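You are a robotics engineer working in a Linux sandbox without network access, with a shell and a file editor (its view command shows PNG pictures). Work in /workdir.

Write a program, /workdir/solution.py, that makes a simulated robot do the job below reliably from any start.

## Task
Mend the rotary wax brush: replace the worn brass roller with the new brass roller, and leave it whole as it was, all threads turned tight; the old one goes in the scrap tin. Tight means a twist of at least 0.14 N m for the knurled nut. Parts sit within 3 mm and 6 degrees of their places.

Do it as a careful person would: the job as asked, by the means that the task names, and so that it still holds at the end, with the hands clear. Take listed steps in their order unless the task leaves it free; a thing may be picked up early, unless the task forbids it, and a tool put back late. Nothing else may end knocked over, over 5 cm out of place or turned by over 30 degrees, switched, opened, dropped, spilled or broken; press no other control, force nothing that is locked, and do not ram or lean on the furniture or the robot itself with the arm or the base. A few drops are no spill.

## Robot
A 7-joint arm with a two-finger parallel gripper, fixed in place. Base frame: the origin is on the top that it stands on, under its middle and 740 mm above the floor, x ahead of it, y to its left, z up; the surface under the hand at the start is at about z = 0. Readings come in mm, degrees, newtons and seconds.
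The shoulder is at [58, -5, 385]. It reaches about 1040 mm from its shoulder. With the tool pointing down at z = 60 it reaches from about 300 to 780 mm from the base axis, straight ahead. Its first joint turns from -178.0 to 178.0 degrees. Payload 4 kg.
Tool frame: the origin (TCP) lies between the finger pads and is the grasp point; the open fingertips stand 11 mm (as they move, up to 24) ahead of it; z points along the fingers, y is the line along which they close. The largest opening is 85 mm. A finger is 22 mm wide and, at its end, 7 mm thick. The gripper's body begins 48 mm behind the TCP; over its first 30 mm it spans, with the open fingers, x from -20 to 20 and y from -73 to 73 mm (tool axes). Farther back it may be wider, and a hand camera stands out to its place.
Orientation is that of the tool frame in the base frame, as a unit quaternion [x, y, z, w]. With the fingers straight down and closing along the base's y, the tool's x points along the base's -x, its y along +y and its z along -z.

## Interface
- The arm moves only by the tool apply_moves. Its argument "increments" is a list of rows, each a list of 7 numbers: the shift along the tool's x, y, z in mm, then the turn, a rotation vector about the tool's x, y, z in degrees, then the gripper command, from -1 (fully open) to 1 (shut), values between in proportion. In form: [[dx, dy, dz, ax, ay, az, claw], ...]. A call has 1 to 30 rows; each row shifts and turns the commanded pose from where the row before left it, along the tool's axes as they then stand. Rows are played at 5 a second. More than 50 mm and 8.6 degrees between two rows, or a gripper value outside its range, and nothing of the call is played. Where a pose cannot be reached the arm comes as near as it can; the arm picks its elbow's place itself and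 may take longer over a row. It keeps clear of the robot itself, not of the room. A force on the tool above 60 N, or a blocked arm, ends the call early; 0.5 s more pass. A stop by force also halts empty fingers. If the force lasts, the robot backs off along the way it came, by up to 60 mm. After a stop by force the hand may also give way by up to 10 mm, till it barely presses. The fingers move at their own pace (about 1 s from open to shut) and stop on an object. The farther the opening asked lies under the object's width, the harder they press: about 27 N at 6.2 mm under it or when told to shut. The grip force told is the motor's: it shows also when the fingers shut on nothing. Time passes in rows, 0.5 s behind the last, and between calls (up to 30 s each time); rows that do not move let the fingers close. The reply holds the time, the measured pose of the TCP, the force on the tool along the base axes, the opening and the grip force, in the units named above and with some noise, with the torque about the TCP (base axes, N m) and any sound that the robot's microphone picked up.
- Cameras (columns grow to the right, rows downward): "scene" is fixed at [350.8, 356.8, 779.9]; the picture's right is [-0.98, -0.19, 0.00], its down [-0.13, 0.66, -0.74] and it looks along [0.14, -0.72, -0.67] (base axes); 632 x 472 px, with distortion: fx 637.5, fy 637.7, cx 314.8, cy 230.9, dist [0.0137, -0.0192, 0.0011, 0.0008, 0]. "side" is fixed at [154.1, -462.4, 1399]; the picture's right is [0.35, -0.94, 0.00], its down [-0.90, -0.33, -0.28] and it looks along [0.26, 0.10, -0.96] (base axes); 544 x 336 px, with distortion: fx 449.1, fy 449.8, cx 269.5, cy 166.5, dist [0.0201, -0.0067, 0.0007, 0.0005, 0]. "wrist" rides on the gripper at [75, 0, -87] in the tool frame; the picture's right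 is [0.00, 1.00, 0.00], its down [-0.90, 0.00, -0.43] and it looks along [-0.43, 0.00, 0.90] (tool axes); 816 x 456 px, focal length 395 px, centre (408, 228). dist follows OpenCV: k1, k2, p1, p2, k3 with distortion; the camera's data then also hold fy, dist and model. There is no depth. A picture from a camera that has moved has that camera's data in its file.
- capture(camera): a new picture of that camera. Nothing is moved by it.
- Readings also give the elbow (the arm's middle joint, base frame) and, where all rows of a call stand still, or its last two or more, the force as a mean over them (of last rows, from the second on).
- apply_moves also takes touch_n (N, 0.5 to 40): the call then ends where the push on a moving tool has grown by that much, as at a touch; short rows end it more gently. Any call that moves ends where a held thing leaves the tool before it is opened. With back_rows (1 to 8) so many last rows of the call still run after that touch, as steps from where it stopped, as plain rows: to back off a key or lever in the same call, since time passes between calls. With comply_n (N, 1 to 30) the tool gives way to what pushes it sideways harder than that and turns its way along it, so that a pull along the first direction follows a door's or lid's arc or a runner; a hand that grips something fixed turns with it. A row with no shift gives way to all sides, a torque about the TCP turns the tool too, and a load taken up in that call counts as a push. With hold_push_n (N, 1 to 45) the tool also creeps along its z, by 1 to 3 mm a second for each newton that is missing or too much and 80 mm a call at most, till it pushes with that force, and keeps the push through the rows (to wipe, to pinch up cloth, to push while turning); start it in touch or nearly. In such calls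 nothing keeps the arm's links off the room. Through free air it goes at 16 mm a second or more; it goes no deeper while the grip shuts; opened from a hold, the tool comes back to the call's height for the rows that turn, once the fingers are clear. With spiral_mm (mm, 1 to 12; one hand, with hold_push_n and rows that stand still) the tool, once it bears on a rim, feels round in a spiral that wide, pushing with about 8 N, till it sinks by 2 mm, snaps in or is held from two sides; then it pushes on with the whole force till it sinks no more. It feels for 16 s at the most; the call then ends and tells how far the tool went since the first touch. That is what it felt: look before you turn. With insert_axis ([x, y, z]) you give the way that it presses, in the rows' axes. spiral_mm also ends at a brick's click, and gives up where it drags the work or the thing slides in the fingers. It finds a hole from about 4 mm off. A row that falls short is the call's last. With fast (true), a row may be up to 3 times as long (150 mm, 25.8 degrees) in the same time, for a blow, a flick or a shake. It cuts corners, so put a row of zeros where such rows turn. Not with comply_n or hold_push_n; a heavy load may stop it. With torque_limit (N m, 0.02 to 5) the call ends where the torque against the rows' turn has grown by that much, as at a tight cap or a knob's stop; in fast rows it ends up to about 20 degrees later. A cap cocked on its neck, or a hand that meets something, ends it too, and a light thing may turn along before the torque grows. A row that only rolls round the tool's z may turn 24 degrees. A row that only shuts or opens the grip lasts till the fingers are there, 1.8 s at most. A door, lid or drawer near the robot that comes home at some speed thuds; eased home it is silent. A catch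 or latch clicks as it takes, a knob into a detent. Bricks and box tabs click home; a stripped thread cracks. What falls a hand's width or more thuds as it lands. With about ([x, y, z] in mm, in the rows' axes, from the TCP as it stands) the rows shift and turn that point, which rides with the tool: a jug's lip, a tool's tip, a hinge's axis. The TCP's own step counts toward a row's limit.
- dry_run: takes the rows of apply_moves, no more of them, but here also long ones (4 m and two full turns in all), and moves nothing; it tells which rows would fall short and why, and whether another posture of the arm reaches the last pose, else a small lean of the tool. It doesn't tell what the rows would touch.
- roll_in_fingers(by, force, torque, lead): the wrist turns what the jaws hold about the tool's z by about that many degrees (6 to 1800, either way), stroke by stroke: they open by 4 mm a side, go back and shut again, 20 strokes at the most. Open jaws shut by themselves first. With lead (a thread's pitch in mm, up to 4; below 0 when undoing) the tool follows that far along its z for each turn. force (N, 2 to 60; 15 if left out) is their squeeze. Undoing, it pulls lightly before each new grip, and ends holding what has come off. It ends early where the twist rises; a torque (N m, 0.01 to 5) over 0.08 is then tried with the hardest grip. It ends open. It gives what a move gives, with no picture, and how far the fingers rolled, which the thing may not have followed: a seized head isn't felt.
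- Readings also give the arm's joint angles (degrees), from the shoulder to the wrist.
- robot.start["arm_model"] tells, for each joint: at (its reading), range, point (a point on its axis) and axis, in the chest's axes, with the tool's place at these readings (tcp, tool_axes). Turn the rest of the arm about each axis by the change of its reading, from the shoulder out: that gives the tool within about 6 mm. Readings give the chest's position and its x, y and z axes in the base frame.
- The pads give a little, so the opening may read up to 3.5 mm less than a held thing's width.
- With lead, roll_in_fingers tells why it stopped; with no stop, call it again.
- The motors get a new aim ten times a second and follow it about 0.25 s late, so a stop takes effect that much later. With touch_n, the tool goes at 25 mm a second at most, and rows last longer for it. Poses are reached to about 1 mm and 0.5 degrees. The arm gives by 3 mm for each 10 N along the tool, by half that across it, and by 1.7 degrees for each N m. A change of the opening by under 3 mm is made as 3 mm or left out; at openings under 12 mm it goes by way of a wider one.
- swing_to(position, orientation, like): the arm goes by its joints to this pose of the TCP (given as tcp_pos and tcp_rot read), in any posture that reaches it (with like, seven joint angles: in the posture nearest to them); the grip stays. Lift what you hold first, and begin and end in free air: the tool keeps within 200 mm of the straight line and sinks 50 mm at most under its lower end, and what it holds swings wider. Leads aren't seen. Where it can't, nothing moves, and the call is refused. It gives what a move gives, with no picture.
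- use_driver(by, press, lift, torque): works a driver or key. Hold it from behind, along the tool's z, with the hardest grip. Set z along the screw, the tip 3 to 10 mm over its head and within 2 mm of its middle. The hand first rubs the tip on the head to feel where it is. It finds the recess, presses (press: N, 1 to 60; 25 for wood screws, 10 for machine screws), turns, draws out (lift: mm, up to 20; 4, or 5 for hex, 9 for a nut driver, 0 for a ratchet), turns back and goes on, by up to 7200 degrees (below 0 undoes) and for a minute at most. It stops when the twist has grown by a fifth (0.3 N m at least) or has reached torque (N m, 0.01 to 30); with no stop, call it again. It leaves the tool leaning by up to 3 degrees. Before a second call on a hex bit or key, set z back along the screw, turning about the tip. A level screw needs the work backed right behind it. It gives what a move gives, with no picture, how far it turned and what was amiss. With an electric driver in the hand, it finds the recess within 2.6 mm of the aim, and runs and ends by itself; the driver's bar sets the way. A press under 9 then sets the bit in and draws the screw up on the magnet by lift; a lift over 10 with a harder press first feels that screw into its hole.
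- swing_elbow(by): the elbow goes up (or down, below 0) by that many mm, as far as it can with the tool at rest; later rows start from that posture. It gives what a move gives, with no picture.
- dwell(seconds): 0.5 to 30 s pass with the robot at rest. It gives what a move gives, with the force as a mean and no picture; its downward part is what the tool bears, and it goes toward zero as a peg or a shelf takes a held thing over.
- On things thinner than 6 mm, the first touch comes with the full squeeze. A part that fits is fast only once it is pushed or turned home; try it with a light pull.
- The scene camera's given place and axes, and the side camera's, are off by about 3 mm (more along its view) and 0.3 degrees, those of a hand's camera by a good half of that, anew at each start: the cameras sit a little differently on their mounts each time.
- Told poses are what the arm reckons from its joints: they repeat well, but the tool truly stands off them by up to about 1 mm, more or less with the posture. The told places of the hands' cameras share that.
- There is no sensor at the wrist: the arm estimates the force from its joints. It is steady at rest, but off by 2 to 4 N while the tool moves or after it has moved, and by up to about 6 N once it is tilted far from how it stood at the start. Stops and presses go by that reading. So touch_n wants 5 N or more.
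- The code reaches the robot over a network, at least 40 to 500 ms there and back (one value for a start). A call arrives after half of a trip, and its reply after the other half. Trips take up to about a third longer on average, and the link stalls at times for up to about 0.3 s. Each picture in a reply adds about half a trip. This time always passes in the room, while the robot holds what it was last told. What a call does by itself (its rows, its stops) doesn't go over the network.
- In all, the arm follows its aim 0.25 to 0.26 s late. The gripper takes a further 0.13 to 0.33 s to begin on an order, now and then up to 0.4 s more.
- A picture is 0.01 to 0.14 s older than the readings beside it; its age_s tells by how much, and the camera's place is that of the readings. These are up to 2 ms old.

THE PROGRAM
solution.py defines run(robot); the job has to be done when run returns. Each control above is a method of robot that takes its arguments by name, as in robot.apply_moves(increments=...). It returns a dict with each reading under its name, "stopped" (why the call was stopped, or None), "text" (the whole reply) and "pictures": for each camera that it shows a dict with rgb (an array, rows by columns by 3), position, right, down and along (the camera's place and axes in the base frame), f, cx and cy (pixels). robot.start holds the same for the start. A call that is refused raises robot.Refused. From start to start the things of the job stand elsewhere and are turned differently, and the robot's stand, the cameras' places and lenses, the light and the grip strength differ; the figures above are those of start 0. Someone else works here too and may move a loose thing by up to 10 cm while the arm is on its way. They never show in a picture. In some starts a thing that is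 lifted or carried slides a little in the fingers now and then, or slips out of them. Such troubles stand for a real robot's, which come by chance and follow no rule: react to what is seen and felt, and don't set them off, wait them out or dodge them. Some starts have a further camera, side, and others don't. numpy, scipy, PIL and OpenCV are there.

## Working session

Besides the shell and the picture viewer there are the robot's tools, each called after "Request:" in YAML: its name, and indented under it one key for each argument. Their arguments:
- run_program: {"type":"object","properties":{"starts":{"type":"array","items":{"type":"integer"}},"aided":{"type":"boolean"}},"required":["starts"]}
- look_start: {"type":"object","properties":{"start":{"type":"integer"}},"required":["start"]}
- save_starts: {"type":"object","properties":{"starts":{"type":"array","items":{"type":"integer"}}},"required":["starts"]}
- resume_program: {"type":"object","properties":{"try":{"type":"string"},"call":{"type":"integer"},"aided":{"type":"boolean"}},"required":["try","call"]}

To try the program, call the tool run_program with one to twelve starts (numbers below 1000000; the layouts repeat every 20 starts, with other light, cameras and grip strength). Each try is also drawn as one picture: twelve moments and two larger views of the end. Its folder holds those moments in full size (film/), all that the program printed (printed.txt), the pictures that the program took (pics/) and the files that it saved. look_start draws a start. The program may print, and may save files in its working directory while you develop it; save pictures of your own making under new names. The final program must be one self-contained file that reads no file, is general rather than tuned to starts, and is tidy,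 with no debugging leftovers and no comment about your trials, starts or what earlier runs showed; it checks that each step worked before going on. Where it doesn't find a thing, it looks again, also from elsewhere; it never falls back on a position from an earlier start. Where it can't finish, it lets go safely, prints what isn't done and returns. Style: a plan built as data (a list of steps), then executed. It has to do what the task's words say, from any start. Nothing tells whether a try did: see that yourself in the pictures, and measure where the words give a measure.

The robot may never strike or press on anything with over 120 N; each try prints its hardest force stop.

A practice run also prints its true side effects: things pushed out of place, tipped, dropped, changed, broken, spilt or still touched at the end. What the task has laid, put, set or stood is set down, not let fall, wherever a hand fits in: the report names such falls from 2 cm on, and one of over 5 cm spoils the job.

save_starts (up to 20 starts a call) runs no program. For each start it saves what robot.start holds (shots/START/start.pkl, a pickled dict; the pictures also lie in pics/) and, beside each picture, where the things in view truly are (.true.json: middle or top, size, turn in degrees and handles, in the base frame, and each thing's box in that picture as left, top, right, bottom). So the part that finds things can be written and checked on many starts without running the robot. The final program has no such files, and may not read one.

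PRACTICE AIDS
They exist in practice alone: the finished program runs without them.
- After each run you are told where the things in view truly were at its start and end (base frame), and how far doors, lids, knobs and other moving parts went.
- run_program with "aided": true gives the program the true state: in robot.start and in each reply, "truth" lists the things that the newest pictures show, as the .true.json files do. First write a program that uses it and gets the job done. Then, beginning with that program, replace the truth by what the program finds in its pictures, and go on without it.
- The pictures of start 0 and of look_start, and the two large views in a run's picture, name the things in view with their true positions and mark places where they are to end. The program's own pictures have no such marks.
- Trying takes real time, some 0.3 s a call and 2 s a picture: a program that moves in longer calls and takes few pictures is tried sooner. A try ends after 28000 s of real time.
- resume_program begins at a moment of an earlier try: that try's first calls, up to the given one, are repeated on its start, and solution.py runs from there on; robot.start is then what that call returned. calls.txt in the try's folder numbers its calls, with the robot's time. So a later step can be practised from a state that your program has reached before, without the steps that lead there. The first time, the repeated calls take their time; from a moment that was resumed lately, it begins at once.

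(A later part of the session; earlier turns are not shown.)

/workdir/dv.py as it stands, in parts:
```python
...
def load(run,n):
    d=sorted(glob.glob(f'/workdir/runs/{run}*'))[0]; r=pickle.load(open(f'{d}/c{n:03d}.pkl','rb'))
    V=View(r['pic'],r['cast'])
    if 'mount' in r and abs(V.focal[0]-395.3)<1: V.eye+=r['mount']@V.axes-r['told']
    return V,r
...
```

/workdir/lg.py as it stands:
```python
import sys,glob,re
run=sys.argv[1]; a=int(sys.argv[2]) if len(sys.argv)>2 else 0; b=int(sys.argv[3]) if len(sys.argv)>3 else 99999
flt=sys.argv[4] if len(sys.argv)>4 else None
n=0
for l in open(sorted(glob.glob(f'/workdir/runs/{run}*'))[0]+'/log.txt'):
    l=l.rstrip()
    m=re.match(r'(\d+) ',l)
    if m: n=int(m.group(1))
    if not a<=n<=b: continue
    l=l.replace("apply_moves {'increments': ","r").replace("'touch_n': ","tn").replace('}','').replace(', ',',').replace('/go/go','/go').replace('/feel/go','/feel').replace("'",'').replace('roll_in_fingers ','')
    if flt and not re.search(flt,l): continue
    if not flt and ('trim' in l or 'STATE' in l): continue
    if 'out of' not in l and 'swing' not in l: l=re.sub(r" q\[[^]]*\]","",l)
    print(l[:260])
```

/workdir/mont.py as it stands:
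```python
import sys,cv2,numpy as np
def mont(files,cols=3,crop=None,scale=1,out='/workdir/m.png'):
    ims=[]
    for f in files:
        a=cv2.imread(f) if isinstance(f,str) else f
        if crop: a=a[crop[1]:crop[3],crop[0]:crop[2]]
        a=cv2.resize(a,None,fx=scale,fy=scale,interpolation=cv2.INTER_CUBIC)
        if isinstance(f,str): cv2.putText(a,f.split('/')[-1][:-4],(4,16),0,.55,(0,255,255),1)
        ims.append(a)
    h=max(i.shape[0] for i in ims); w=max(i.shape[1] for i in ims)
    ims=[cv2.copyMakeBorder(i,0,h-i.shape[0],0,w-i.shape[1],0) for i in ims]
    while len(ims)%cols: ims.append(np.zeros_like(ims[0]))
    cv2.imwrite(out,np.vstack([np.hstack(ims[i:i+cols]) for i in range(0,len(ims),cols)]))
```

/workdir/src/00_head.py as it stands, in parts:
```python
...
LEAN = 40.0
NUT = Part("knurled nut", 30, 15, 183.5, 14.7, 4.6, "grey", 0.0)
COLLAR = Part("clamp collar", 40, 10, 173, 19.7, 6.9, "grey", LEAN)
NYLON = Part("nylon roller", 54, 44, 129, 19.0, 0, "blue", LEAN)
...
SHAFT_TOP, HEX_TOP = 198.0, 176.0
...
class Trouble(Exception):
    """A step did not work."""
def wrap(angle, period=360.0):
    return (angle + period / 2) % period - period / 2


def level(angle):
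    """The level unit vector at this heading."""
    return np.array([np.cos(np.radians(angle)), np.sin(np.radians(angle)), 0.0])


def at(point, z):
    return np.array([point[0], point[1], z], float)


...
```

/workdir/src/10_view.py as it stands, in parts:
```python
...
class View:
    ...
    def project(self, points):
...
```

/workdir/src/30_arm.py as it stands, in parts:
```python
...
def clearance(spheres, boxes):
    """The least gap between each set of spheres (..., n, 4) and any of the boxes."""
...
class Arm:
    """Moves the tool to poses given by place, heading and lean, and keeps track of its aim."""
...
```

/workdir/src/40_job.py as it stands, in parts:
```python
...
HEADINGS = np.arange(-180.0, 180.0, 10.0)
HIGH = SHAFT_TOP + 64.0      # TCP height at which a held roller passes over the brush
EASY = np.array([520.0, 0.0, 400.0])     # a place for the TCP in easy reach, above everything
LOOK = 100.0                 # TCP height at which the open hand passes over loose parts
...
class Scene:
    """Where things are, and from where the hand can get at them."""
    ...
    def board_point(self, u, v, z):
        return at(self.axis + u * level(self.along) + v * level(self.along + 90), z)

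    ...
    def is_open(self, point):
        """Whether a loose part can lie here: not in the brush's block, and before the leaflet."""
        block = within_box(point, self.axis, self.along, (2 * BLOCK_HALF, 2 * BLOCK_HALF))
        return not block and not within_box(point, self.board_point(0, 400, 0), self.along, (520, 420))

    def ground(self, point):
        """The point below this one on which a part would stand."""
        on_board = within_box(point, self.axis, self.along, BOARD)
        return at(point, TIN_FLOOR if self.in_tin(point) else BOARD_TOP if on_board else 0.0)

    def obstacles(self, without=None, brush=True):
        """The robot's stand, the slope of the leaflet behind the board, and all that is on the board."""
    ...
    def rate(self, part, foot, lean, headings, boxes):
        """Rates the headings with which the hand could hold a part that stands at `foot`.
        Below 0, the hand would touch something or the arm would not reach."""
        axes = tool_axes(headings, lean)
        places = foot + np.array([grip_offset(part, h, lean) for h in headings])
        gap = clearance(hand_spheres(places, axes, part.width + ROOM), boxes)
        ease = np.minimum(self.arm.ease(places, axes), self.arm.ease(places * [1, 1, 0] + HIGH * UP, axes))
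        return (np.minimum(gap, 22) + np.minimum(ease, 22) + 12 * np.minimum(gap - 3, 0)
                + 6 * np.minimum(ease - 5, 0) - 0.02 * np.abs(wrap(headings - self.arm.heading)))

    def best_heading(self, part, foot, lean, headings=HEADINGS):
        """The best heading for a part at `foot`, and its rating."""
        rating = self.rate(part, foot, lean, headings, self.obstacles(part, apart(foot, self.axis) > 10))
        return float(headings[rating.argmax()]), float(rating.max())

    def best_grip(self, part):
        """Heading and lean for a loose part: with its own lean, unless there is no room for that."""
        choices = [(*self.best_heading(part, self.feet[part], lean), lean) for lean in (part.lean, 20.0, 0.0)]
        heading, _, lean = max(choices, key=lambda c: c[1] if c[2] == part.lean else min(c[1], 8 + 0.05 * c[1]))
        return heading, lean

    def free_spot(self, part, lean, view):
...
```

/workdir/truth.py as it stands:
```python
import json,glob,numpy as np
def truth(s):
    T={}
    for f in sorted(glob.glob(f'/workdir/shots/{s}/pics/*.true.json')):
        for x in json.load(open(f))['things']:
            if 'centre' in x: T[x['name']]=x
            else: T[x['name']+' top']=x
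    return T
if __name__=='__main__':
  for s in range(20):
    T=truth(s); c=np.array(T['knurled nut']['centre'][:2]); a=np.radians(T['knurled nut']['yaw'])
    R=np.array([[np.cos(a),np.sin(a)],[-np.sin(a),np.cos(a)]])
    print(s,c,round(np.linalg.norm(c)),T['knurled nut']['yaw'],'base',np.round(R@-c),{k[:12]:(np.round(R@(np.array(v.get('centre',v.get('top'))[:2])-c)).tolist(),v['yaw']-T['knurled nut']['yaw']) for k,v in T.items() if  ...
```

```bash
cd /workdir && for d in runs/015*; do echo "=== $d"; grep -v "^$" $d/printed.txt | cut -c1-190 | head -40; done
```

```text
=== runs/015_start1
   forced drop knurled nut call 33 unscrew/pull_off/feel/go [159.2, -469.7, 232.0]
   call 33 While trying to unscrew the nut and set it aside: the knurled nut is not in the fingers.
   forced drop knurled nut call 81 park/set_down/feel/go [71.6, -567.1, 29.0]
   forced drop spacer call 147 park/set_down/feel/go [257.1, -444.4, 31.2]
The brush is mended, its nut is tight and the worn roller is in the tin.
real 1132
=== runs/015_start10
   forced drop nylon roller call 81 park/travel/go/go [495.6, -284.5, 291.6]
   call 81 While trying to take the nylon roller off: the nylon roller is not in the fingers.
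   call 105 While trying to take the nylon roller off: the nylon roller is nowhere to be seen.
   call 127 While trying to take the nylon roller off: the nylon roller is nowhere to be seen.
   call 149 While trying to take the nylon roller off: the nylon roller is nowhere to be seen.
   call 171 While trying to take the nylon roller off: the nylon roller is nowhere to be seen.
   call 193 While trying to take the nylon roller off: the nylon roller is nowhere to be seen.
Not done: take the nylon roller off; take the spacer off; put the worn roller in the tin; fit the new roller; fit the spacer; fit the nylon roller; fit the collar; screw the nut on tight; ta
real 581
=== runs/015_start12
   forced drop spacer call 181 fit/travel/go/go [108.3, -396.1, 262.0]
   call 181 While trying to fit the spacer: the spacer is not in the fingers.
   forced drop clamp collar call 251 fit/travel/go/go [16.7, -420.2, 263.2]
   call 251 While trying to fit the collar: the clamp collar is not in the fingers.
   call 269 While trying to fit the collar: the arm stopped on its way: out of reach.
   call 281 While trying to fit the collar: the arm stopped on its way: out of reach.
   call 293 While trying to fit the collar: the arm stopped on its way: out of reach.
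   call 305 While trying to fit the collar: the arm stopped on its way: out of reach.
   call 315 While trying to fit the collar: the arm stopped on its way: out of reach.
Not done: fit the collar; screw the nut on tight; take the hand away.
real 678
=== runs/015_start14
   forced drop clamp collar call 64 park/travel/go/go [380.9, 280.9, 291.9]
   call 64 While trying to take the collar off: the clamp collar is not in the fingers.
   forced drop spacer call 181 fit/travel/go/go [465.0, 405.6, 262.4]
   call 181 While trying to fit the spacer: the spacer is not in the fingers.
   forced drop nylon roller call 223 fit/pick_up/go/go [278.6, 266.2, 60.5]
   call 223 While trying to fit the nylon roller: the arm stopped on its way: the held thing left the tool.
The brush is mended, its nut is tight and the worn roller is in the tin.
real 935
=== runs/015_start15
   forced drop knurled nut call 256 tighten/start_nut/travel/go/go [376.1, -355.9, 261.3]
   call 256 While trying to screw the nut on tight: the knurled nut is not in the fingers.
   call 280 While trying to screw the nut on tight: the knurled nut is nowhere to be seen.
   call 302 While trying to screw the nut on tight: the knurled nut is nowhere to be seen.
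   call 324 While trying to screw the nut on tight: the knurled nut is nowhere to be seen.
   call 346 While trying to screw the nut on tight: the knurled nut is nowhere to be seen.
   call 368 While trying to screw the nut on tight: the knurled nut is nowhere to be seen.
Not done: screw the nut on tight; take the hand away.
real 815
=== runs/015_start17
   forced drop nylon roller call 87 park/set_down/feel/go [150.8, -591.5, 56.9]
   forced drop spacer call 188 fit/slide_down/feel/go [66.7, -515.3, 149.5]
   call 200 While trying to fit the spacer: the spacer does not go down the shaft.
   forced drop spacer call 207 fit/park/set_down/feel/go [157.4, -491.9, 47.2]
   call 207 While trying to fit the spacer: the spacer is not in the fingers.
   forced drop clamp collar call 277 fit/travel/go/go [125.0, -348.4, 262.3]
   call 277 While trying to fit the collar: the clamp collar is not in the fingers.
The brush is mended, its nut is tight and the worn roller is in the tin.
real 949
=== runs/015_start19
   forced drop knurled nut call 41 park/set_down/feel/go [379.7, -350.2, 28.6]
   forced drop nylon roller call 88 park/set_down/feel/go [206.0, -82.2, 45.4]
   forced drop worn brass roller call 126 scrap/lift_off/pull_off/feel/go [374.4, -219.2, 162.3]
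   call 126 While trying to put the worn roller in the tin: the worn brass roller is not in the fingers.
   forced drop worn brass roller call 150 scrap/set_down/feel/go [518.0, -347.3, 48.4]
   forced drop knurled nut call 282 tighten/start_nut/slide_down/feel/go [375.8, -220.2, 224.2]
   forced drop knurled nut call 284 tighten/start_nut/slide_down/feel/go [377.2, -219.9, 223.9]
   call 293 While trying to screw the nut on tight: the knurled nut does not go down the shaft.
The brush is mended, its nut is tight and the worn roller is in the tin.
real 981
=== runs/015_start22
   forced drop clamp collar call 54 park/go/go [369.5, -292.2, 291.4]
   call 54 While trying to take the collar off: the clamp collar is not in the fingers.
   forced drop new brass roller call 166 fit/travel/go/go [376.0, -287.1, 262.1]
   call 166 While trying to fit the new roller: the new brass roller is not in the fingers.
   call 192 While trying to fit the new roller: the new brass roller is nowhere to be seen.
   call 220 While trying to fit the new roller: the new brass roller is nowhere to be seen.
   call 248 While trying to fit the new roller: the new brass roller is nowhere to be seen.
   call 277 While trying to fit the new roller: the new brass roller is nowhere to be seen.
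   call 305 While trying to fit the new roller: the new brass roller is nowhere to be seen.
Not done: fit the new roller; fit the spacer; fit the nylon roller; fit the collar; screw the nut on tight; take the hand away.
real 693
=== runs/015_start3
   forced drop knurled nut call 38 park/travel/go/go [414.2, -457.2, 151.8]
   call 38 While trying to unscrew the nut and set it aside: the knurled nut is not in the fingers.
   forced drop worn brass roller call 130 scrap/set_down/feel/go [547.3, -452.1, 57.7]
   forced drop spacer call 179 fit/travel/go/go [416.0, -320.5, 262.7]
   call 179 While trying to fit the spacer: the spacer is not in the fingers.
   call 263 While trying to screw the nut on tight: the fingers met something above the knurled nut.
   call 271 While trying to screw the nut on tight: the fingers met something above the knurled nut.
   call 279 While trying to screw the nut on tight: the fingers met something above the knurled nut.
   call 287 While trying to screw the nut on tight: the fingers met something above the knurled nut.
   call 296 While trying to screw the nut on tight: the fingers met something above the knurled nut.
   call 306 While trying to screw the nut on tight: the fingers met something above the knurled nut.
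Not done: screw the nut on tight; take the hand away.
real 677
=== runs/015_start5
   forced drop clamp collar call 55 park/go/go [474.8, -257.7, 291.8]
   call 55 While trying to take the collar off: the clamp collar is not in the fingers.
   forced drop clamp collar call 71 lift_off/pull_off/feel/go [475.0, -256.7, 218.2]
   call 71 While trying to take the collar off: the clamp collar is not in the fingers.
   forced drop spacer call 131 park/travel/go/go [547.7, -184.8, 292.0]
   call 131 While trying to take the spacer off: the spacer is not in the fingers.
   call 155 While trying to take the spacer off: the spacer is nowhere to be seen.
   call 177 While trying to take the spacer off: the spacer is nowhere to be seen.
   call 199 While trying to take the spacer off: the spacer is nowhere to be seen.
   call 221 While trying to take the spacer off: the spacer is nowhere to be seen.
   call 243 While trying to take the spacer off: the spacer is nowhere to be seen.
Not done: take the spacer off; put the worn roller in the tin; fit the new roller; fit the spacer; fit the nylon roller; fit the collar; screw the nut on tight; take the hand away.
real 659
=== runs/015_start7
   forced drop knurled nut call 38 park/travel/go/go [323.6, 445.2, 292.2]
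   call 38 While trying to unscrew the nut and set it aside: the knurled nut is not in the fingers.
   forced drop clamp collar call 65 park/travel/go/go [270.2, 573.4, 151.9]
   call 65 While trying to take the collar off: the clamp collar is not in the fingers.
   call 90 While trying to take the collar off: the clamp collar is nowhere to be seen.
   call 112 While trying to take the collar off: the clamp collar is nowhere to be seen.
   call 134 While trying to take the collar off: the clamp collar is nowhere to be seen.
   call 156 While trying to take the collar off: the clamp collar is nowhere to be seen.
   call 178 While trying to take the collar off: the clamp collar is nowhere to be seen.
Not done: take the collar off; take the nylon roller off; take the spacer off; put the worn roller in the tin; fit the new roller; fit the spacer; fit the nylon roller; fit the collar; screw
real 544
=== runs/015_start8
   forced drop spacer call 99 park/set_down/feel/go [611.1, 356.6, 63.2]
   call 99 While trying to take the spacer off: the spacer is not in the fingers.
   forced drop new brass roller call 159 fit/slide_down/feel/go [519.3, 260.5, 110.2]
The brush is mended, its nut is tight and the worn roller is in the tin.
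real 905
```

```bash
cd /workdir && python3 lg.py 015_start3 250 285
```

```text
250 t579.8 fit/travel/go r1 p[412.6,-318.4,243.2] F[1.1,-2.5,0.4] o39.5/36.0 e715 a0.4
251 fit/see_held CAP collar(409,-325,220,-175,0)
   # find_face clamp near [410.6,-325.0,225.4] -> [-0.13,-0.2,1.3]
   # see_held True [411.26,308.37] [2.17,6.89,27.8]
252 t580.7 fit/slide_down/go r1 p[412.8,-318.5,229.7] F[0.6,-1.1,0.3] o39.5/36.0 e707 a0.3
253 t582.9 fit/slide_down/feel r8,tn9.0 p[412.7,-318.9,206.7] F[0.6,-3.0,0.2] o39.5/36.3 e694 a0.3
254 t585.0 fit/slide_down/feel r8,tn7.0 p[413.0,-318.5,201.2] F[2.6,-1.5,0.8] o39.5/36.6 e690 a0.4 [stopped in row 8: TOUCH]
255 t586.4 fit/let_go/fingers r1 p[413.0,-318.5,201.1] F[2.5,-1.8,0.0] o56.4/0.0 e690 a0.0
256 t587.4 fit/go r2 p[412.5,-318.8,224.7] F[-0.3,-0.6,-2.1] o56.4/0.1 e705 a0.1
257 fit CAP collar(410,-325,178,-175,0)
   # seen_on_shaft clamp collar [0.57,0.2,183.0]
== screw the nut on tight (call 257)
258 t588.7 tighten/start_nut/pick_up/fingers r1 p[412.7,-318.6,224.8] F[0.0,-0.7,-2.1] o46.3/0.0 e705 a0.1
   # best_heading -110.0 -90.1
   # best_heading 0.0 -189.39
   # best_heading -110.0 -90.1
259 t590.6 tighten/start_nut/pick_up/travel/go r6 p[360.6,-373.3,224.8] F[-1.3,-3.6,0.2] o46.3/0.1 e733 a0.3
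260 t592.0 tighten/start_nut/pick_up/travel/go r4 p[360.2,-373.1,99.3] F[0.7,-2.2,-1.4] o46.3/0.2 e672 a0.3
261 tighten/start_nut/pick_up CAP
262 t593.0 tighten/start_nut/pick_up/reach_round/go r1 p[360.9,-374.0,99.8] F[0.1,-2.9,-1.0] o46.3/0.0 e672 a0.3
263 t594.2 tighten/start_nut/pick_up/reach_round/feel r14,tn7.0 p[361.2,-375.3,98.4] F[-1.2,-1.7,1.8] o46.3/0.0 e671 a0.5 [stopped in row 3: TOUCH]
   # RAISED Trouble the fingers met something above the knurled nut
264 t598.2 recover/go r17,tn25.0 p[361.7,-375.0,183.4] F[-0.2,-2.6,-0.2] o46.3/0.1 e716 a0.5
265 t602.1 recover/go r16,tn25.0 p[362.4,-374.7,263.8] F[1.0,-2.6,-0.1] o46.3/0.1 e745 a0.4
== screw the nut on tight (call 265)
266 t602.9 tighten/start_nut/pick_up/fingers r1 p[362.2,-374.6,263.4] F[1.0,-2.6,-0.2] o46.3/0.1 e745 a0.4
   # best_heading -110.0 -83.16
   # best_heading 0.0 -185.45
   # best_heading -110.0 -83.16
267 t603.6 tighten/start_nut/pick_up/travel/go r1 p[361.4,-373.2,263.0] F[-0.4,-1.4,-0.3] o46.3/0.0 e745 a0.7
268 t605.2 tighten/start_nut/pick_up/travel/go r5 p[360.4,-373.6,101.2] F[0.1,-2.0,-0.8] o46.3/0.1 e673 a0.7
269 tighten/start_nut/pick_up CAP collar(411,-325,178,-176,0)
270 t606.2 tighten/start_nut/pick_up/reach_round/go r1 p[360.0,-374.1,101.7] F[0.7,-2.5,-1.3] o46.3/0.1 e673 a0.7
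271 t607.3 tighten/start_nut/pick_up/reach_round/feel r14,tn7.0 p[359.9,-374.0,98.9] F[-0.7,-2.1,1.3] o46.3/0.1 e671 a0.6 [stopped in row 2: TOUCH]
   # RAISED Trouble the fingers met something above the knurled nut
272 t611.4 recover/go r17,tn25.0 p[360.1,-373.2,182.5] F[2.0,-2.5,-0.8] o46.3/0.0 e718 a0.3
273 t615.2 recover/go r16,tn25.0 p[360.5,-373.0,261.0] F[-0.8,-2.6,1.1] o46.3/0.1 e746 a0.3
== screw the nut on tight (call 273)
274 t616.0 tighten/start_nut/pick_up/fingers r1 p[360.4,-373.0,260.7] F[-0.7,-2.5,1.1] o46.3/0.1 e746 a0.3
   # best_heading -110.0 -84.58
   # best_heading 90.0 -186.95
   # best_heading -110.0 -84.58
275 t616.8 tighten/start_nut/pick_up/travel/go r1 p[361.5,-372.6,260.8] F[-0.4,-2.3,1.8] o46.3/0.1 e745 a0.4
276 t618.3 tighten/start_nut/pick_up/travel/go r5 p[361.6,-373.0,98.8] F[-1.4,-2.2,1.4] o46.3/0.0 e671 a0.2
277 tighten/start_nut/pick_up CAP collar(410,-325,178,-176,0)
278 t619.3 tighten/start_nut/pick_up/reach_round/go r1 p[361.6,-373.0,98.9] F[-1.6,-2.2,1.1] o46.3/0.0 e671 a0.2
279 t620.4 tighten/start_nut/pick_up/reach_round/feel r14,tn7.0 p[361.4,-373.3,98.7] F[-0.8,-1.8,-0.4] o46.3/0.0 e671 a0.3 [stopped in row 3: TOUCH]
   # RAISED Trouble the fingers met something above the knurled nut
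280 t624.4 recover/go r17,tn25.0 p[361.6,-373.2,181.9] F[-0.6,-2.7,0.6] o46.3/0.1 e716 a0.2
281 t628.2 recover/go r16,tn25.0 p[361.3,-372.5,260.2] F[0.6,-0.3,-1.1] o46.3/0.1 e745 a0.3
== screw the nut on tight (call 281)
282 t628.9 tighten/start_nut/pick_up/fingers r1 p[361.4,-372.7,260.3] F[0.6,-0.3,-1.1] o46.3/0.0 e745 a0.2
   # best_heading -110.0 -83.93
   # best_heading 0.0 -186.29
   # best_heading -110.0 -83.93
283 t629.7 tighten/start_nut/pick_up/travel/go r1 p[361.4,-372.6,260.2] F[0.5,-0.3,-1.2] o46.3/0.0 e745 a0.3
284 t631.3 tighten/start_nut/pick_up/travel/go r5 p[360.9,-373.5,99.1] F[0.3,-0.5,2.1] o46.3/0.0 e672 a0.3
285 tighten/start_nut/pick_up CAP spacer(411,-325,123,97,0) nylon(411,-325,151,140,0) collar(411,-325,178,-176,0)
```

```bash
cd /workdir && python3 lg.py 015_start12 248 285
```

```text
248 t570.3 fit/pick_up/go r2 p[107.2,-490.5,47.8] F[-0.4,0.4,-2.6] o39.7/36.6 e550 a0.2
249 fit/see_held CAP collar(101,-492,25,-58,0)
   # find_face clamp near [101.1,-491.5,29.9] -> [0.26,-0.19,1.37]
   # see_held True [412.99,306.67] [5.88,1.21,27.9]
   # best_heading -170.0 44.0
250 t572.6 fit/travel/go r6 p[106.6,-490.4,263.3] F[-1.1,0.9,0.1] o39.7/36.5 e692 a0.2
   # FORCED DROP clamp collar in fit/travel/go row 0/3
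251 t577.2 fit/travel/go r3 p[16.7,-420.2,263.2] F[-2.2,0.4,0.6] o30.7/0.0 e735 a0.2
   # RAISED Trouble the clamp collar is not in the fingers
252 t578.7 recover/note_loss/let_go/fingers r1 p[16.7,-420.2,263.2] F[-2.2,0.5,0.5] o56.8/0.1 e735 a0.0
== fit the collar (call 252)
253 t580.5 fit/locate/fingers r1 p[16.7,-420.2,263.2] F[-2.2,0.4,0.5] o85.3/0.0 e735 a0.0
   # best_heading -170.0 44.0
254 t582.1 fit/locate/travel/go r1 p[10.5,-420.0,263.0] F[-1.6,0.3,-0.7] o85.3/0.0 e736 a0.4
255 t583.0 fit/locate/travel/go r1 p[9.5,-419.5,262.0] F[-1.4,0.3,-0.4] o85.3/0.1 e736 a0.4
256 fit/locate CAP spacer(9,-420,123,-125,180) collar(29,16,-720,50,90)
   # seen_on_shaft clamp collar None
   # seen_on_shaft clamp collar None
257 t584.4 fit/locate/overviews/go r2 p[10.3,-419.0,321.7] F[-1.7,1.0,0.5] o85.3/0.0 e760 a0.5
258 t596.4 fit/locate/overviews/swing swing_to {position: [11.53,-449.85,400.0] p[12.0,-449.7,400.0] F[-0.9,1.5,0.2] o85.3/0.0 q[-106,23,0,81,-15,81,109] e773 a170.2
259 t597.2 fit/locate/overviews/swing/go r1 p[11.1,-449.6,399.8] F[-0.6,0.5,0.2] o85.3/0.1 q[-106,23,0,81,-15,81,109] e773 a0.1
260 fit/locate/overviews CAP
261 t603.9 fit/locate/overviews/swing swing_to {position: [11.53,-449.85,400.0] p[11.6,-449.6,400.1] F[1.3,1.7,-2.6] o85.3/0.0 q[-93,10,6,98,-4,57,10] e799 a89.8
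262 t604.8 fit/locate/overviews/swing/go r1 p[11.6,-449.7,399.9] F[1.5,1.6,-2.7] o85.3/0.1 q[-93,10,6,98,-4,57,10] e799 a0.4
263 fit/locate/overviews CAP
264 t607.2 fit/pick_up/fingers r1 p[11.6,-449.7,399.9] F[1.5,1.7,-2.6] o56.3/0.1 e799 a0.4
   # best_heading 160.0 -867.12
   # best_heading 150.0 -960.85
   # best_heading 0.0 -1232.75
265 t609.7 fit/pick_up/travel/go r9 p[-45.8,-374.7,400.3] F[-1.5,0.8,-0.5] o56.3/0.1 e802 a0.2
266 t612.1 fit/pick_up/travel/go r9 p[-103.5,-298.8,400.0] F[-0.8,1.2,-0.5] o56.3/0.1 e804 a0.5
267 t614.6 fit/pick_up/travel/go r9 p[-160.5,-223.5,399.8] F[0.0,0.6,-1.2] o56.3/0.0 e804 a0.5
268 t616.8 fit/pick_up/travel/go r8 p[-211.8,-157.4,399.5] F[-1.3,-0.5,2.7] o56.3/0.1 e805 a0.2
269 t619.0 fit/pick_up/travel/go r8 p[-211.6,-158.3,184.6] F[-1.9,1.2,3.2] o56.3/0.1 q[-96,34,20,145,89,29,-176] e731 a0.1 [out of reach,approached as far as the arm can: row 6 (row 6: joint 4,7 at its end (1 is at the shoulder); short by 10.0 mm and 0.0 degre
   # RAISED Trouble the arm stopped on its way: out of reach
270 t622.8 recover/go r16,tn25.0 p[-212.4,-158.6,262.2] F[-2.1,0.9,1.6] o56.3/0.0 e787 a0.1
271 t623.8 recover/raise_elbow swing_elbow {by: 21.3 p[-212.4,-158.3,262.0] F[-2.1,0.9,1.7] o56.3/0.0 q[-95,17,19,141,63,40,-142] e787 a0.0 [out of reach,approached as far as the arm can: row 1]
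272 t625.2 recover/go r4 p[-212.0,-158.3,400.8] F[-1.1,1.0,0.0] o56.3/0.0 e805 a0.2
273 t637.7 recover/swing swing_to {position: [12.85,-449.82,400.0] p[12.3,-449.9,400.1] F[0.5,0.8,-1.7] o56.3/0.1 q[-121,27,0,86,-37,85,120] e759 a169.9
274 t638.5 recover/swing/go r1 p[13.8,-449.7,399.5] F[0.5,1.1,-0.8] o56.3/0.1 q[-121,27,-1,86,-37,84,120] e760 a0.4
== fit the collar (call 274)
275 t639.4 fit/pick_up/fingers r1 p[13.9,-449.6,399.6] F[0.5,1.1,-0.9] o56.3/0.0 e760 a0.4
   # best_heading 160.0 -884.1
   # best_heading 150.0 -985.75
   # best_heading 0.0 -1231.15
276 t641.9 fit/pick_up/travel/go r9 p[-34.0,-388.6,399.9] F[2.0,1.3,-1.8] o56.3/0.1 e801 a0.4
277 t644.3 fit/pick_up/travel/go r9 p[-81.1,-327.3,400.0] F[-0.5,1.5,-1.9] o56.3/0.2 e803 a0.3
278 t646.8 fit/pick_up/travel/go r9 p[-128.0,-265.7,399.4] F[0.2,0.3,-1.1] o56.3/0.1 e806 a0.4
279 t649.0 fit/pick_up/travel/go r8 p[-170.4,-211.6,398.9] F[-0.9,1.8,-0.3] o56.3/0.1 e800 a0.6
280 t651.2 fit/pick_up/travel/go r8 p[-212.4,-157.3,399.5] F[-0.4,0.3,1.7] o56.3/0.0 e805 a0.2
281 t653.3 fit/pick_up/travel/go r8 p[-211.4,-158.7,185.3] F[-1.0,1.2,1.7] o56.3/0.1 q[-97,34,18,145,89,30,-176] e733 a0.2 [out of reach,approached as far as the arm can: row 6 (row 6: joint 4,7 at its end (1 is at the shoulder); short by 12.0 mm and 0.0 degre
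   # RAISED Trouble the arm stopped on its way: out of reach
282 t657.2 recover/go r16,tn25.0 p[-212.4,-159.4,263.2] F[-2.0,-1.5,0.5] o56.3/0.1 e788 a0.4
283 t658.1 recover/raise_elbow swing_elbow {by: 20.66 p[-212.4,-159.4,263.2] F[-2.0,-1.6,0.4] o56.3/0.1 q[-97,16,17,140,62,40,-141] e788 a0.4 [out of reach,approached as far as the arm can: row 1]
284 t659.5 recover/go r4 p[-212.2,-159.0,400.9] F[-3.5,0.9,1.2] o56.3/0.1 e805 a0.5
285 t672.0 recover/swing swing_to {position: [12.85,-449.82,400.0] p[13.1,-449.4,399.9] F[-1.7,1.8,-1.1] o56.3/0.0 q[-121,27,-1,86,-37,85,119] e759 a170.1
```

```bash
cd /workdir && cat dv.py plan.py; python3 - <<'E'
from dv import *
ims=[]
for run,n in (('015_start12',263),('015_start7',78),('015_start15',266),('015_start22',176)):
    import glob
    fs=sorted(glob.glob(f'runs/{run}/c*.pkl')); print(run,[f[-7:-4] for f in fs if abs(int(f[-7:-4])-n)<25])
E
```

```text
import pickle,glob,sys
exec(''.join(open(f'/workdir/src/{f}.py').read() for f in ['00_head','10_view','20_vision','30_arm','40_job']))
from mont import mont
def load(run,n):
    d=sorted(glob.glob(f'/workdir/runs/{run}*'))[0]; r=pickle.load(open(f'{d}/c{n:03d}.pkl','rb'))
    V=View(r['pic'],r['cast'])
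    if 'mount' in r and abs(V.focal[0]-395.3)<1: V.eye+=r['mount']@V.axes-r['told']
    return V,r
def overlay(V,part,c,half=24,step=.125):
    P,im,ok=V.from_above(c,half,c[2],step); im=(255*np.clip(im/255,0,1)**.6).astype(np.uint8)[::-1,:,::-1].copy(); m=im.shape[0]//2
    for r in (part.rim,part.bore):
        for a in np.arange(0,6.28,.2): cv2.circle(im,(int(round(m+r/step*np.cos(a))),int(round(m+r/step*np.sin(a)))),1,(0,0,255),-1)
    return im
"""offline: ratings of the plan on all layouts"""
from dv import *
from truth import truth
class V0:
    def around(s,c,r,a): return np.full((len(a),len(r),3),[60.,110,80]),np.ones((len(a),len(r)),bool)
for s in range(20):
    T=truth(s); st=pickle.load(open(f'shots/{s}/start.pkl','rb'))
    class R: start=st
    A=Arm(R); ax=at(T['knurled nut']['centre'],0); t=T['scrap tin top']
    S=Scene(A,ax,t['yaw'] if (ax-t['top'])[:2]@level(t['yaw'])[:2]>0 else t['yaw']+180,(np.array(t['top'],float),t['yaw']))
    S.feet[NEW]=at(T['new brass roller']['centre'],5); out=[]
    for p in (NUT,COLLAR,NYLON,SPACER):
        h,r=S.best_heading(p,at(ax,p.seat),p.lean); A.axes=tool_axes(h,p.lean)
        S.feet[p],h2=S.free_spot(p,p.lean,V0()); A.axes=tool_axes(h2,p.lean); out.append(f'{r:.0f}/{S.best_heading(p,S.feet[p],p.lean)[1]:.0f}')
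    out.append('worn %.0f tin %.0f'%(S.best_heading(WORN,at(ax,73),40.)[1],S.best_heading(WORN,at(t['top'],9),40.)[1]))
    out.append('picks '+' '.join('%.0f'%S.best_heading(p,S.feet[p],p.lean)[1] for p in (NEW,SPACER,NYLON,COLLAR,NUT)))
    out.append('hex %.0f'%min(S.best_heading(NEW,at(ax,73),40.,k+np.arange(0,360,60.))[1] for k in range(0,60,10)))
    print(s,*out,S.best_grip(NEW))
015_start12 ['242', '245', '247', '249', '256', '260', '263']
015_start7 ['054', '063', '072', '075', '078', '081', '084', '087', '090', '094', '097', '100']
015_start15 ['247', '250', '252', '254', '262', '265', '268', '271', '274', '277', '280', '284', '287', '290']
015_start22 ['156', '160', '162', '164', '170', '174', '177', '180', '183', '186', '189', '192', '198']
```

```bash
cd /workdir && python3 - <<'E'
from dv import *
ims=[]
for run,n in (('015_start12',263),('015_start7',72),('015_start15',265),('015_start22',180)):
    V,r=load(run,n); im=np.ascontiguousarray(np.asarray(r['pic']['rgb'])[...,::-1])
    for x in r['truth']:
        if 'centre' in x and x.get('tilt',0)>45 and x['tilt']<135:
            p=V.project(np.array(x['centre'],float)); cv2.circle(im,tuple(map(int,p)),30,(0,0,255),1); print(run,x['name'],x['centre'],x['tilt'],x['yaw'])
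    if 'start12' in run:
        p=V.project(np.array([-211,-158,10.])); cv2.circle(im,tuple(map(int,p)),30,(0,255,255),1)
    ims.append(im)
cv2.imwrite('m.png',np.vstack([np.hstack(ims[:2]),np.hstack(ims[2:])]))
E
```

```text
015_start12 clamp collar [29.0, 16.0, -720.0] 90 50.0
015_start7 clamp collar [261.0, 584.0, 25.0] 90 141.0
015_start15 knurled nut [380.0, -370.0, 20.0] 90 -4.0
015_start22 new brass roller [139.0, -17.0, 27.0] 90 -97.0
```

View /workdir/m.png

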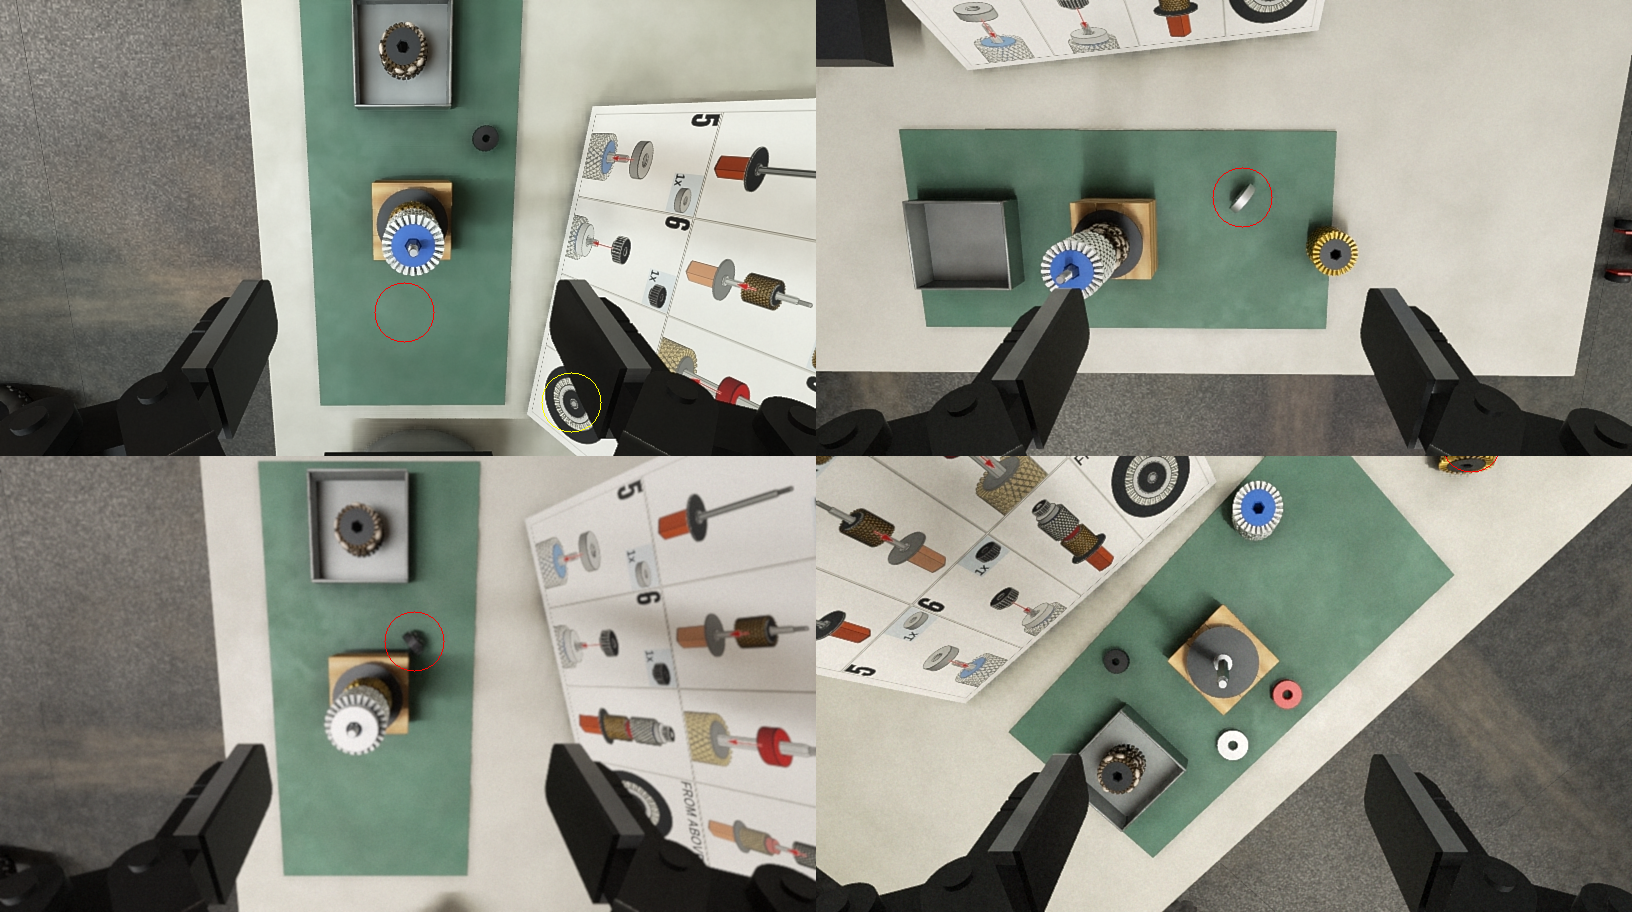

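```bash
cd /workdir && cat > ex.py <<'E'
"""time spent holding a part, by caller and height"""
import sys,glob,re,collections,numpy as np
T=collections.defaultdict(float); n=0
for d in sorted(glob.glob(f'runs/{sys.argv[1]}*')):
    n+=1; t0=0; p0=None; g0=0
    for l in open(d+'/log.txt'):
        m=re.match(r'(\d+) t([\d.]+) (\S+) (\w+) .* p\[([^]]*)\] F.* o([\d.]+)/([\d.]+)',l)
        if not m: continue
        t=float(m.group(2)); p=np.array(eval(m.group(5))); g=float(m.group(7)); who=m.group(3)
        if g>3 and g0>3 and p0 is not None:
            kind='shaft' if re.search('pull_off|slide_down/feel|unscrew|roll',who) else 'high' if min(p[2],p0[2])>200 else 'low' if max(p[2],p0[2])<130 else 'vertical'
            T[kind,re.sub('^(tighten/start_nut|fit|scrap)','X',who)]+=t-t0
        t0,p0,g0=t,p,g
for k in ('high','vertical','low','shaft'):
    print(k,round(sum(v for (a,b),v in T.items() if a==k)/n,1),{b:round(v/n,1) for (a,b),v in T.items() if a==k and v/n>.5})
E
python3 ex.py 014; python3 lg.py 014_start13 28 62
```

```text
high 73.5 {'park/go/go': 4.8, 'park/travel/go/go': 21.7, 'park/travel/go/go/raise_elbow': 4.2, 'X/travel/go/go': 20.3, 'X/travel/go/trim': 0.8, 'X/travel/go/go/raise_elbow': 0.8, 'X/go/go': 2.6, 'X/slide_down/go/go': 5.7, 'X/slide_down/trim': 6.8, 'X/park/travel/go/go': 1.8, 'recover/go': 1.8, 'X/park/go/go': 0.8, 'give_up/recover/go': 0.8}
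vertical 27.4 {'park/travel/go/go': 7.8, 'X/travel/go/go': 14.4, 'X/park/go/go': 2.4, 'X/park/travel/go/go': 1.8, 'recover/go': 0.9}
low 37.7 {'park/set_down/feel/go': 19.2, 'X/set_down/feel/go': 5.0, 'X/pick_up/go/go': 8.8, 'X/park/set_down/feel/go': 4.5}
shaft 56.9 {'unscrew/pull_off/feel/go': 1.6, 'lift_off/pull_off/feel/go': 11.5, 'X/lift_off/pull_off/feel/go': 6.5, 'X/slide_down/feel/go': 37.3}
28 t164.9 unscrew/over_nut/go r1 p[481.9,-254.2,215.3] F[-1.2,1.7,0.9] o44.8/0.1 e671 a0.3
32 t237.8 unscrew/roll {by: -1800,force: 30,torque: 0.8,lead: -1.25 p[480.0,-253.6,222.1] F[-0.5,0.3,-0.8] o30.0/33.7 e680 a0.7 [fingers rolled: -720.0,strokes: 5,stopped: it has come off its thread and is still held,it has come off its thread and is still hel
33 unscrew/now_holds/see_held CAP nut(481,-254,203,153,0)
   # find_face knurled near [480.0,-253.6,211.2] -> [3.04,-0.73,-2.08]
   # see_held True [0.0,0.0,-0.0] 0.98 [-1.48,0.45,25.91]
34 t238.9 unscrew/pull_off/feel r2,tn25.0 p[480.0,-253.6,232.0] F[-0.8,0.3,-1.2] o30.0/33.9 e674 a0.2
35 t239.9 park/go r2 p[480.2,-253.9,292.8] F[-0.3,0.3,-0.5] o30.0/33.8 e687 a0.2
36 park/see_held CAP nut(481,-254,274,153,1)
   # find_face knurled near [481.7,-254.2,281.9] -> [1.44,-0.54,-2.36]
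   # see_held True [-0.0,-0.02,0.0] 0.98 [-1.26,0.56,26.03]
   # free_spot [485.93,-385.27,5.0] 30.0
37 t242.2 park/travel/go r7 p[483.5,-302.3,292.2] F[-1.9,0.6,0.2] o30.0/33.9 e698 a0.4
38 t244.1 park/travel/go/raise_elbow swing_elbow {by: 36.17 p[483.2,-302.2,291.9] F[-0.9,1.0,-0.8] o30.0/33.6 q[-46,35,-17,80,11,66,147] e729 a0.4
39 t245.9 park/travel/go r6 p[485.7,-343.2,292.1] F[-0.6,0.2,-0.8] o30.0/33.2 e718 a0.2
40 t247.7 park/travel/go r6 p[487.4,-384.4,291.5] F[-1.2,1.0,-0.3] o30.0/33.7 e702 a0.3
41 t249.4 park/travel/go r6 p[488.0,-385.8,81.1] F[-0.8,0.0,-0.1] o30.0/33.7 e613 a0.3
42 t251.8 park/set_down/feel r9,tn7.0 p[487.1,-385.2,37.9] F[-0.9,0.9,-0.8] o30.0/33.6 e585 a0.4
43 t254.1 park/set_down/feel r9,tn6.0 p[487.1,-385.3,31.4] F[-0.5,1.2,0.3] o30.0/34.0 e581 a0.4 [stopped in row 8: TOUCH]
44 t255.4 park/set_down/let_go/fingers r1 p[487.1,-385.3,31.3] F[-0.4,1.0,0.2] o45.9/0.0 e581 a0.0
45 t256.8 park/set_down/go r4 p[487.2,-385.2,100.2] F[-0.1,-0.5,-0.1] o45.9/0.1 e625 a0.1
46 park/set_down CAP nut(486,-386,13,13,0)
== take the collar off (call 46)
   # best_heading 30.0 43.99
47 t258.2 lift_off/fingers r1 p[487.4,-385.5,100.1] F[-0.4,-0.6,-0.2] o56.0/0.0 e625 a0.1
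48 t259.9 lift_off/travel/go r5 p[487.3,-385.7,262.1] F[0.1,0.8,-0.8] o56.0/0.1 e694 a0.3
49 t261.7 lift_off/travel/go r6 p[476.9,-257.2,262.3] F[1.3,0.1,0.5] o56.0/0.0 e731 a0.4
50 t262.4 lift_off/go r1 p[477.1,-256.6,229.4] F[0.1,1.8,0.6] o56.0/0.0 e712 a0.3
51 lift_off CAP
   # seen_on_shaft clamp collar [-0.53,-0.28,183.0]
52 t263.3 lift_off/reach_round/go r1 p[477.0,-257.8,229.8] F[0.2,1.9,0.9] o56.0/0.0 e712 a0.2
53 t265.1 lift_off/reach_round/feel r6,tn7.0 p[476.0,-257.0,199.6] F[1.4,0.9,0.6] o56.0/0.0 e693 a0.3
54 t266.5 lift_off/shut_on/fingers r1 p[476.4,-257.3,199.8] F[1.0,0.9,0.9] o40.0/28.0 e693 a0.3
55 lift_off/shut_on/now_holds/see_held CAP collar(481,-255,178,136,0)
   # find_face clamp near [481.2,-254.0,183.0] -> [-0.26,-0.72,0.56]
   # see_held True [-0.0,0.0,-0.0] 1.0 [-4.51,-2.57,26.79]
56 t268.6 lift_off/pull_off/feel r7,tn25.0 p[477.1,-257.4,232.9] F[0.9,1.4,0.8] o40.0/27.7 e714 a0.2
57 t269.6 park/go r2 p[476.1,-257.4,292.0] F[1.4,0.8,1.2] o40.0/26.9 e743 a0.3
58 park/see_held CAP collar(481,-255,270,137,0)
   # find_face clamp near [480.6,-254.8,275.2] -> [0.52,0.22,0.95]
   # see_held True [-0.04,-0.05,0.0] 1.0 [-5.05,-2.8,26.68]
   # free_spot [393.65,-70.25,5.0] 50.0
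59 t272.0 park/travel/go r6 p[391.3,-74.3,292.4] F[0.3,0.2,0.4] o40.0/27.2 e780 a0.3
60 t273.9 park/travel/go r6 p[391.3,-73.5,81.6] F[-0.7,1.1,1.1] o40.0/27.6 e558 a0.4
62 t277.1 park/set_down/feel r9,tn7.0 p[390.1,-74.9,38.7] F[0.0,0.9,1.0] o40.0/27.4 e498 a0.4
```

```bash
cd /workdir && cp -r src src_015 && python3 - <<'E'
import re
p='src/40_job.py'; s=open(p).read()
def rep(a,b):
    global s
    assert s.count(a)==1,(s.count(a),a); s=s.replace(a,b)
rep('''HIGH = SHAFT_TOP + 64.0      # TCP height at which a held roller passes over the brush
''','''PASS = SHAFT_TOP + 18.0      # height of a held part's underside when it passes over the brush
HIGH = SHAFT_TOP + 64.0      # TCP height at which the open hand passes over the brush
''')
rep('self.board_point(0, 400, 0), self.along, (520, 420))','self.board_point(0, 400, 0), self.along, (800, 420))')
rep('''        return (np.minimum(gap, 22) + np.minimum(ease, 22) + 12 * np.minimum(gap - 3, 0)
                + 6 * np.minimum(ease - 5, 0) - 0.02 * np.abs(wrap(headings - self.arm.heading)))
''','''        turn = np.abs(wrap(headings - self.arm.heading)) * (0.06 if self.arm.gripping else 0.02)
        return (np.minimum(gap, 22) + np.minimum(ease, 22) + 12 * np.minimum(gap - 3, 0)
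                + 6 * np.minimum(ease - 5, 0) - turn)
''')
rep('''        choices = [(*self.best_heading(part, self.feet[part], lean), lean) for lean in (part.lean, 20.0, 0.0)]
        heading, _, lean = max(choices, key=lambda c: c[1] if c[2] == part.lean else min(c[1], 8 + 0.05 * c[1]))
        return heading, lean
''','''        choices = [(*self.best_heading(part, self.feet[part], lean), lean) for lean in (0.0, 20.0, LEAN)]
        heading, rating, lean = max(choices, key=lambda c: c[1] if c[2] == part.lean else min(c[1], 8 + 0.05 * c[1]))
        if rating < -120:
            del self.feet[part]
            raise Trouble(f"the hand cannot get at the {part.name}")
        return heading, lean
''')
open(p,'w').write(s)
E
cat > cv.py <<'E'
"""offline: best rating for a loose part anywhere on and around the board"""
from dv import *
from truth import truth
import matplotlib; matplotlib.use('Agg')
E
python3 -c "import matplotlib" ; cat > cv.py <<'E'
from dv import *
from truth import truth
tiles=[]
for s in (0,3,7,12):
    T=truth(s); st=pickle.load(open(f'shots/{s}/start.pkl','rb'))
    class R: start=st
    A=Arm(R); ax=at(T['knurled nut']['centre'],0); t=T['scrap tin top']
    S=Scene(A,ax,t['yaw'] if (ax-t['top'])[:2]@level(t['yaw'])[:2]>0 else t['yaw']+180,(np.array(t['top'],float),t['yaw']))
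    for p in (NUT,COLLAR,NYLON):
        us=np.arange(-340,341,10.); vs=np.arange(-170,181,10.); im=np.zeros((len(vs),len(us),3),np.uint8)
        for i,v in enumerate(vs):
            for j,u in enumerate(us):
                f=S.ground(S.board_point(u,v,0)); S.feet={p:f}
                if clearance(np.array([[*f[:2],f[2]+5,p.width/2]]),S.obstacles(p))<0: continue
                rs=[S.best_heading(p,f,l)[1] for l in (p.lean,0.,20.,40.)]
                im[i,j]=(0,160,0) if rs[0]>8 else (200,200,0) if max(rs)>0 else (0,200,255) if max(rs)>-50 else (0,100,255) if max(rs)>-120 else (0,0,255)
        tiles.append(cv2.copyMakeBorder(cv2.resize(im[::-1],None,fx=7,fy=7,interpolation=0),2,2,2,2,0,value=(255,255,255)))
cv2.imwrite('m.png',np.vstack([np.hstack(tiles[i:i+3]) for i in range(0,12,3)]))
E
time python3 cv.py
```

```text
Traceback (most recent call last):
  File "<string>", line 1, in <module>
    import matplotlib
ModuleNotFoundError: No module named 'matplotlib'

real	1m19.297s
user	1m19.301s
sys	0m0.055s
```

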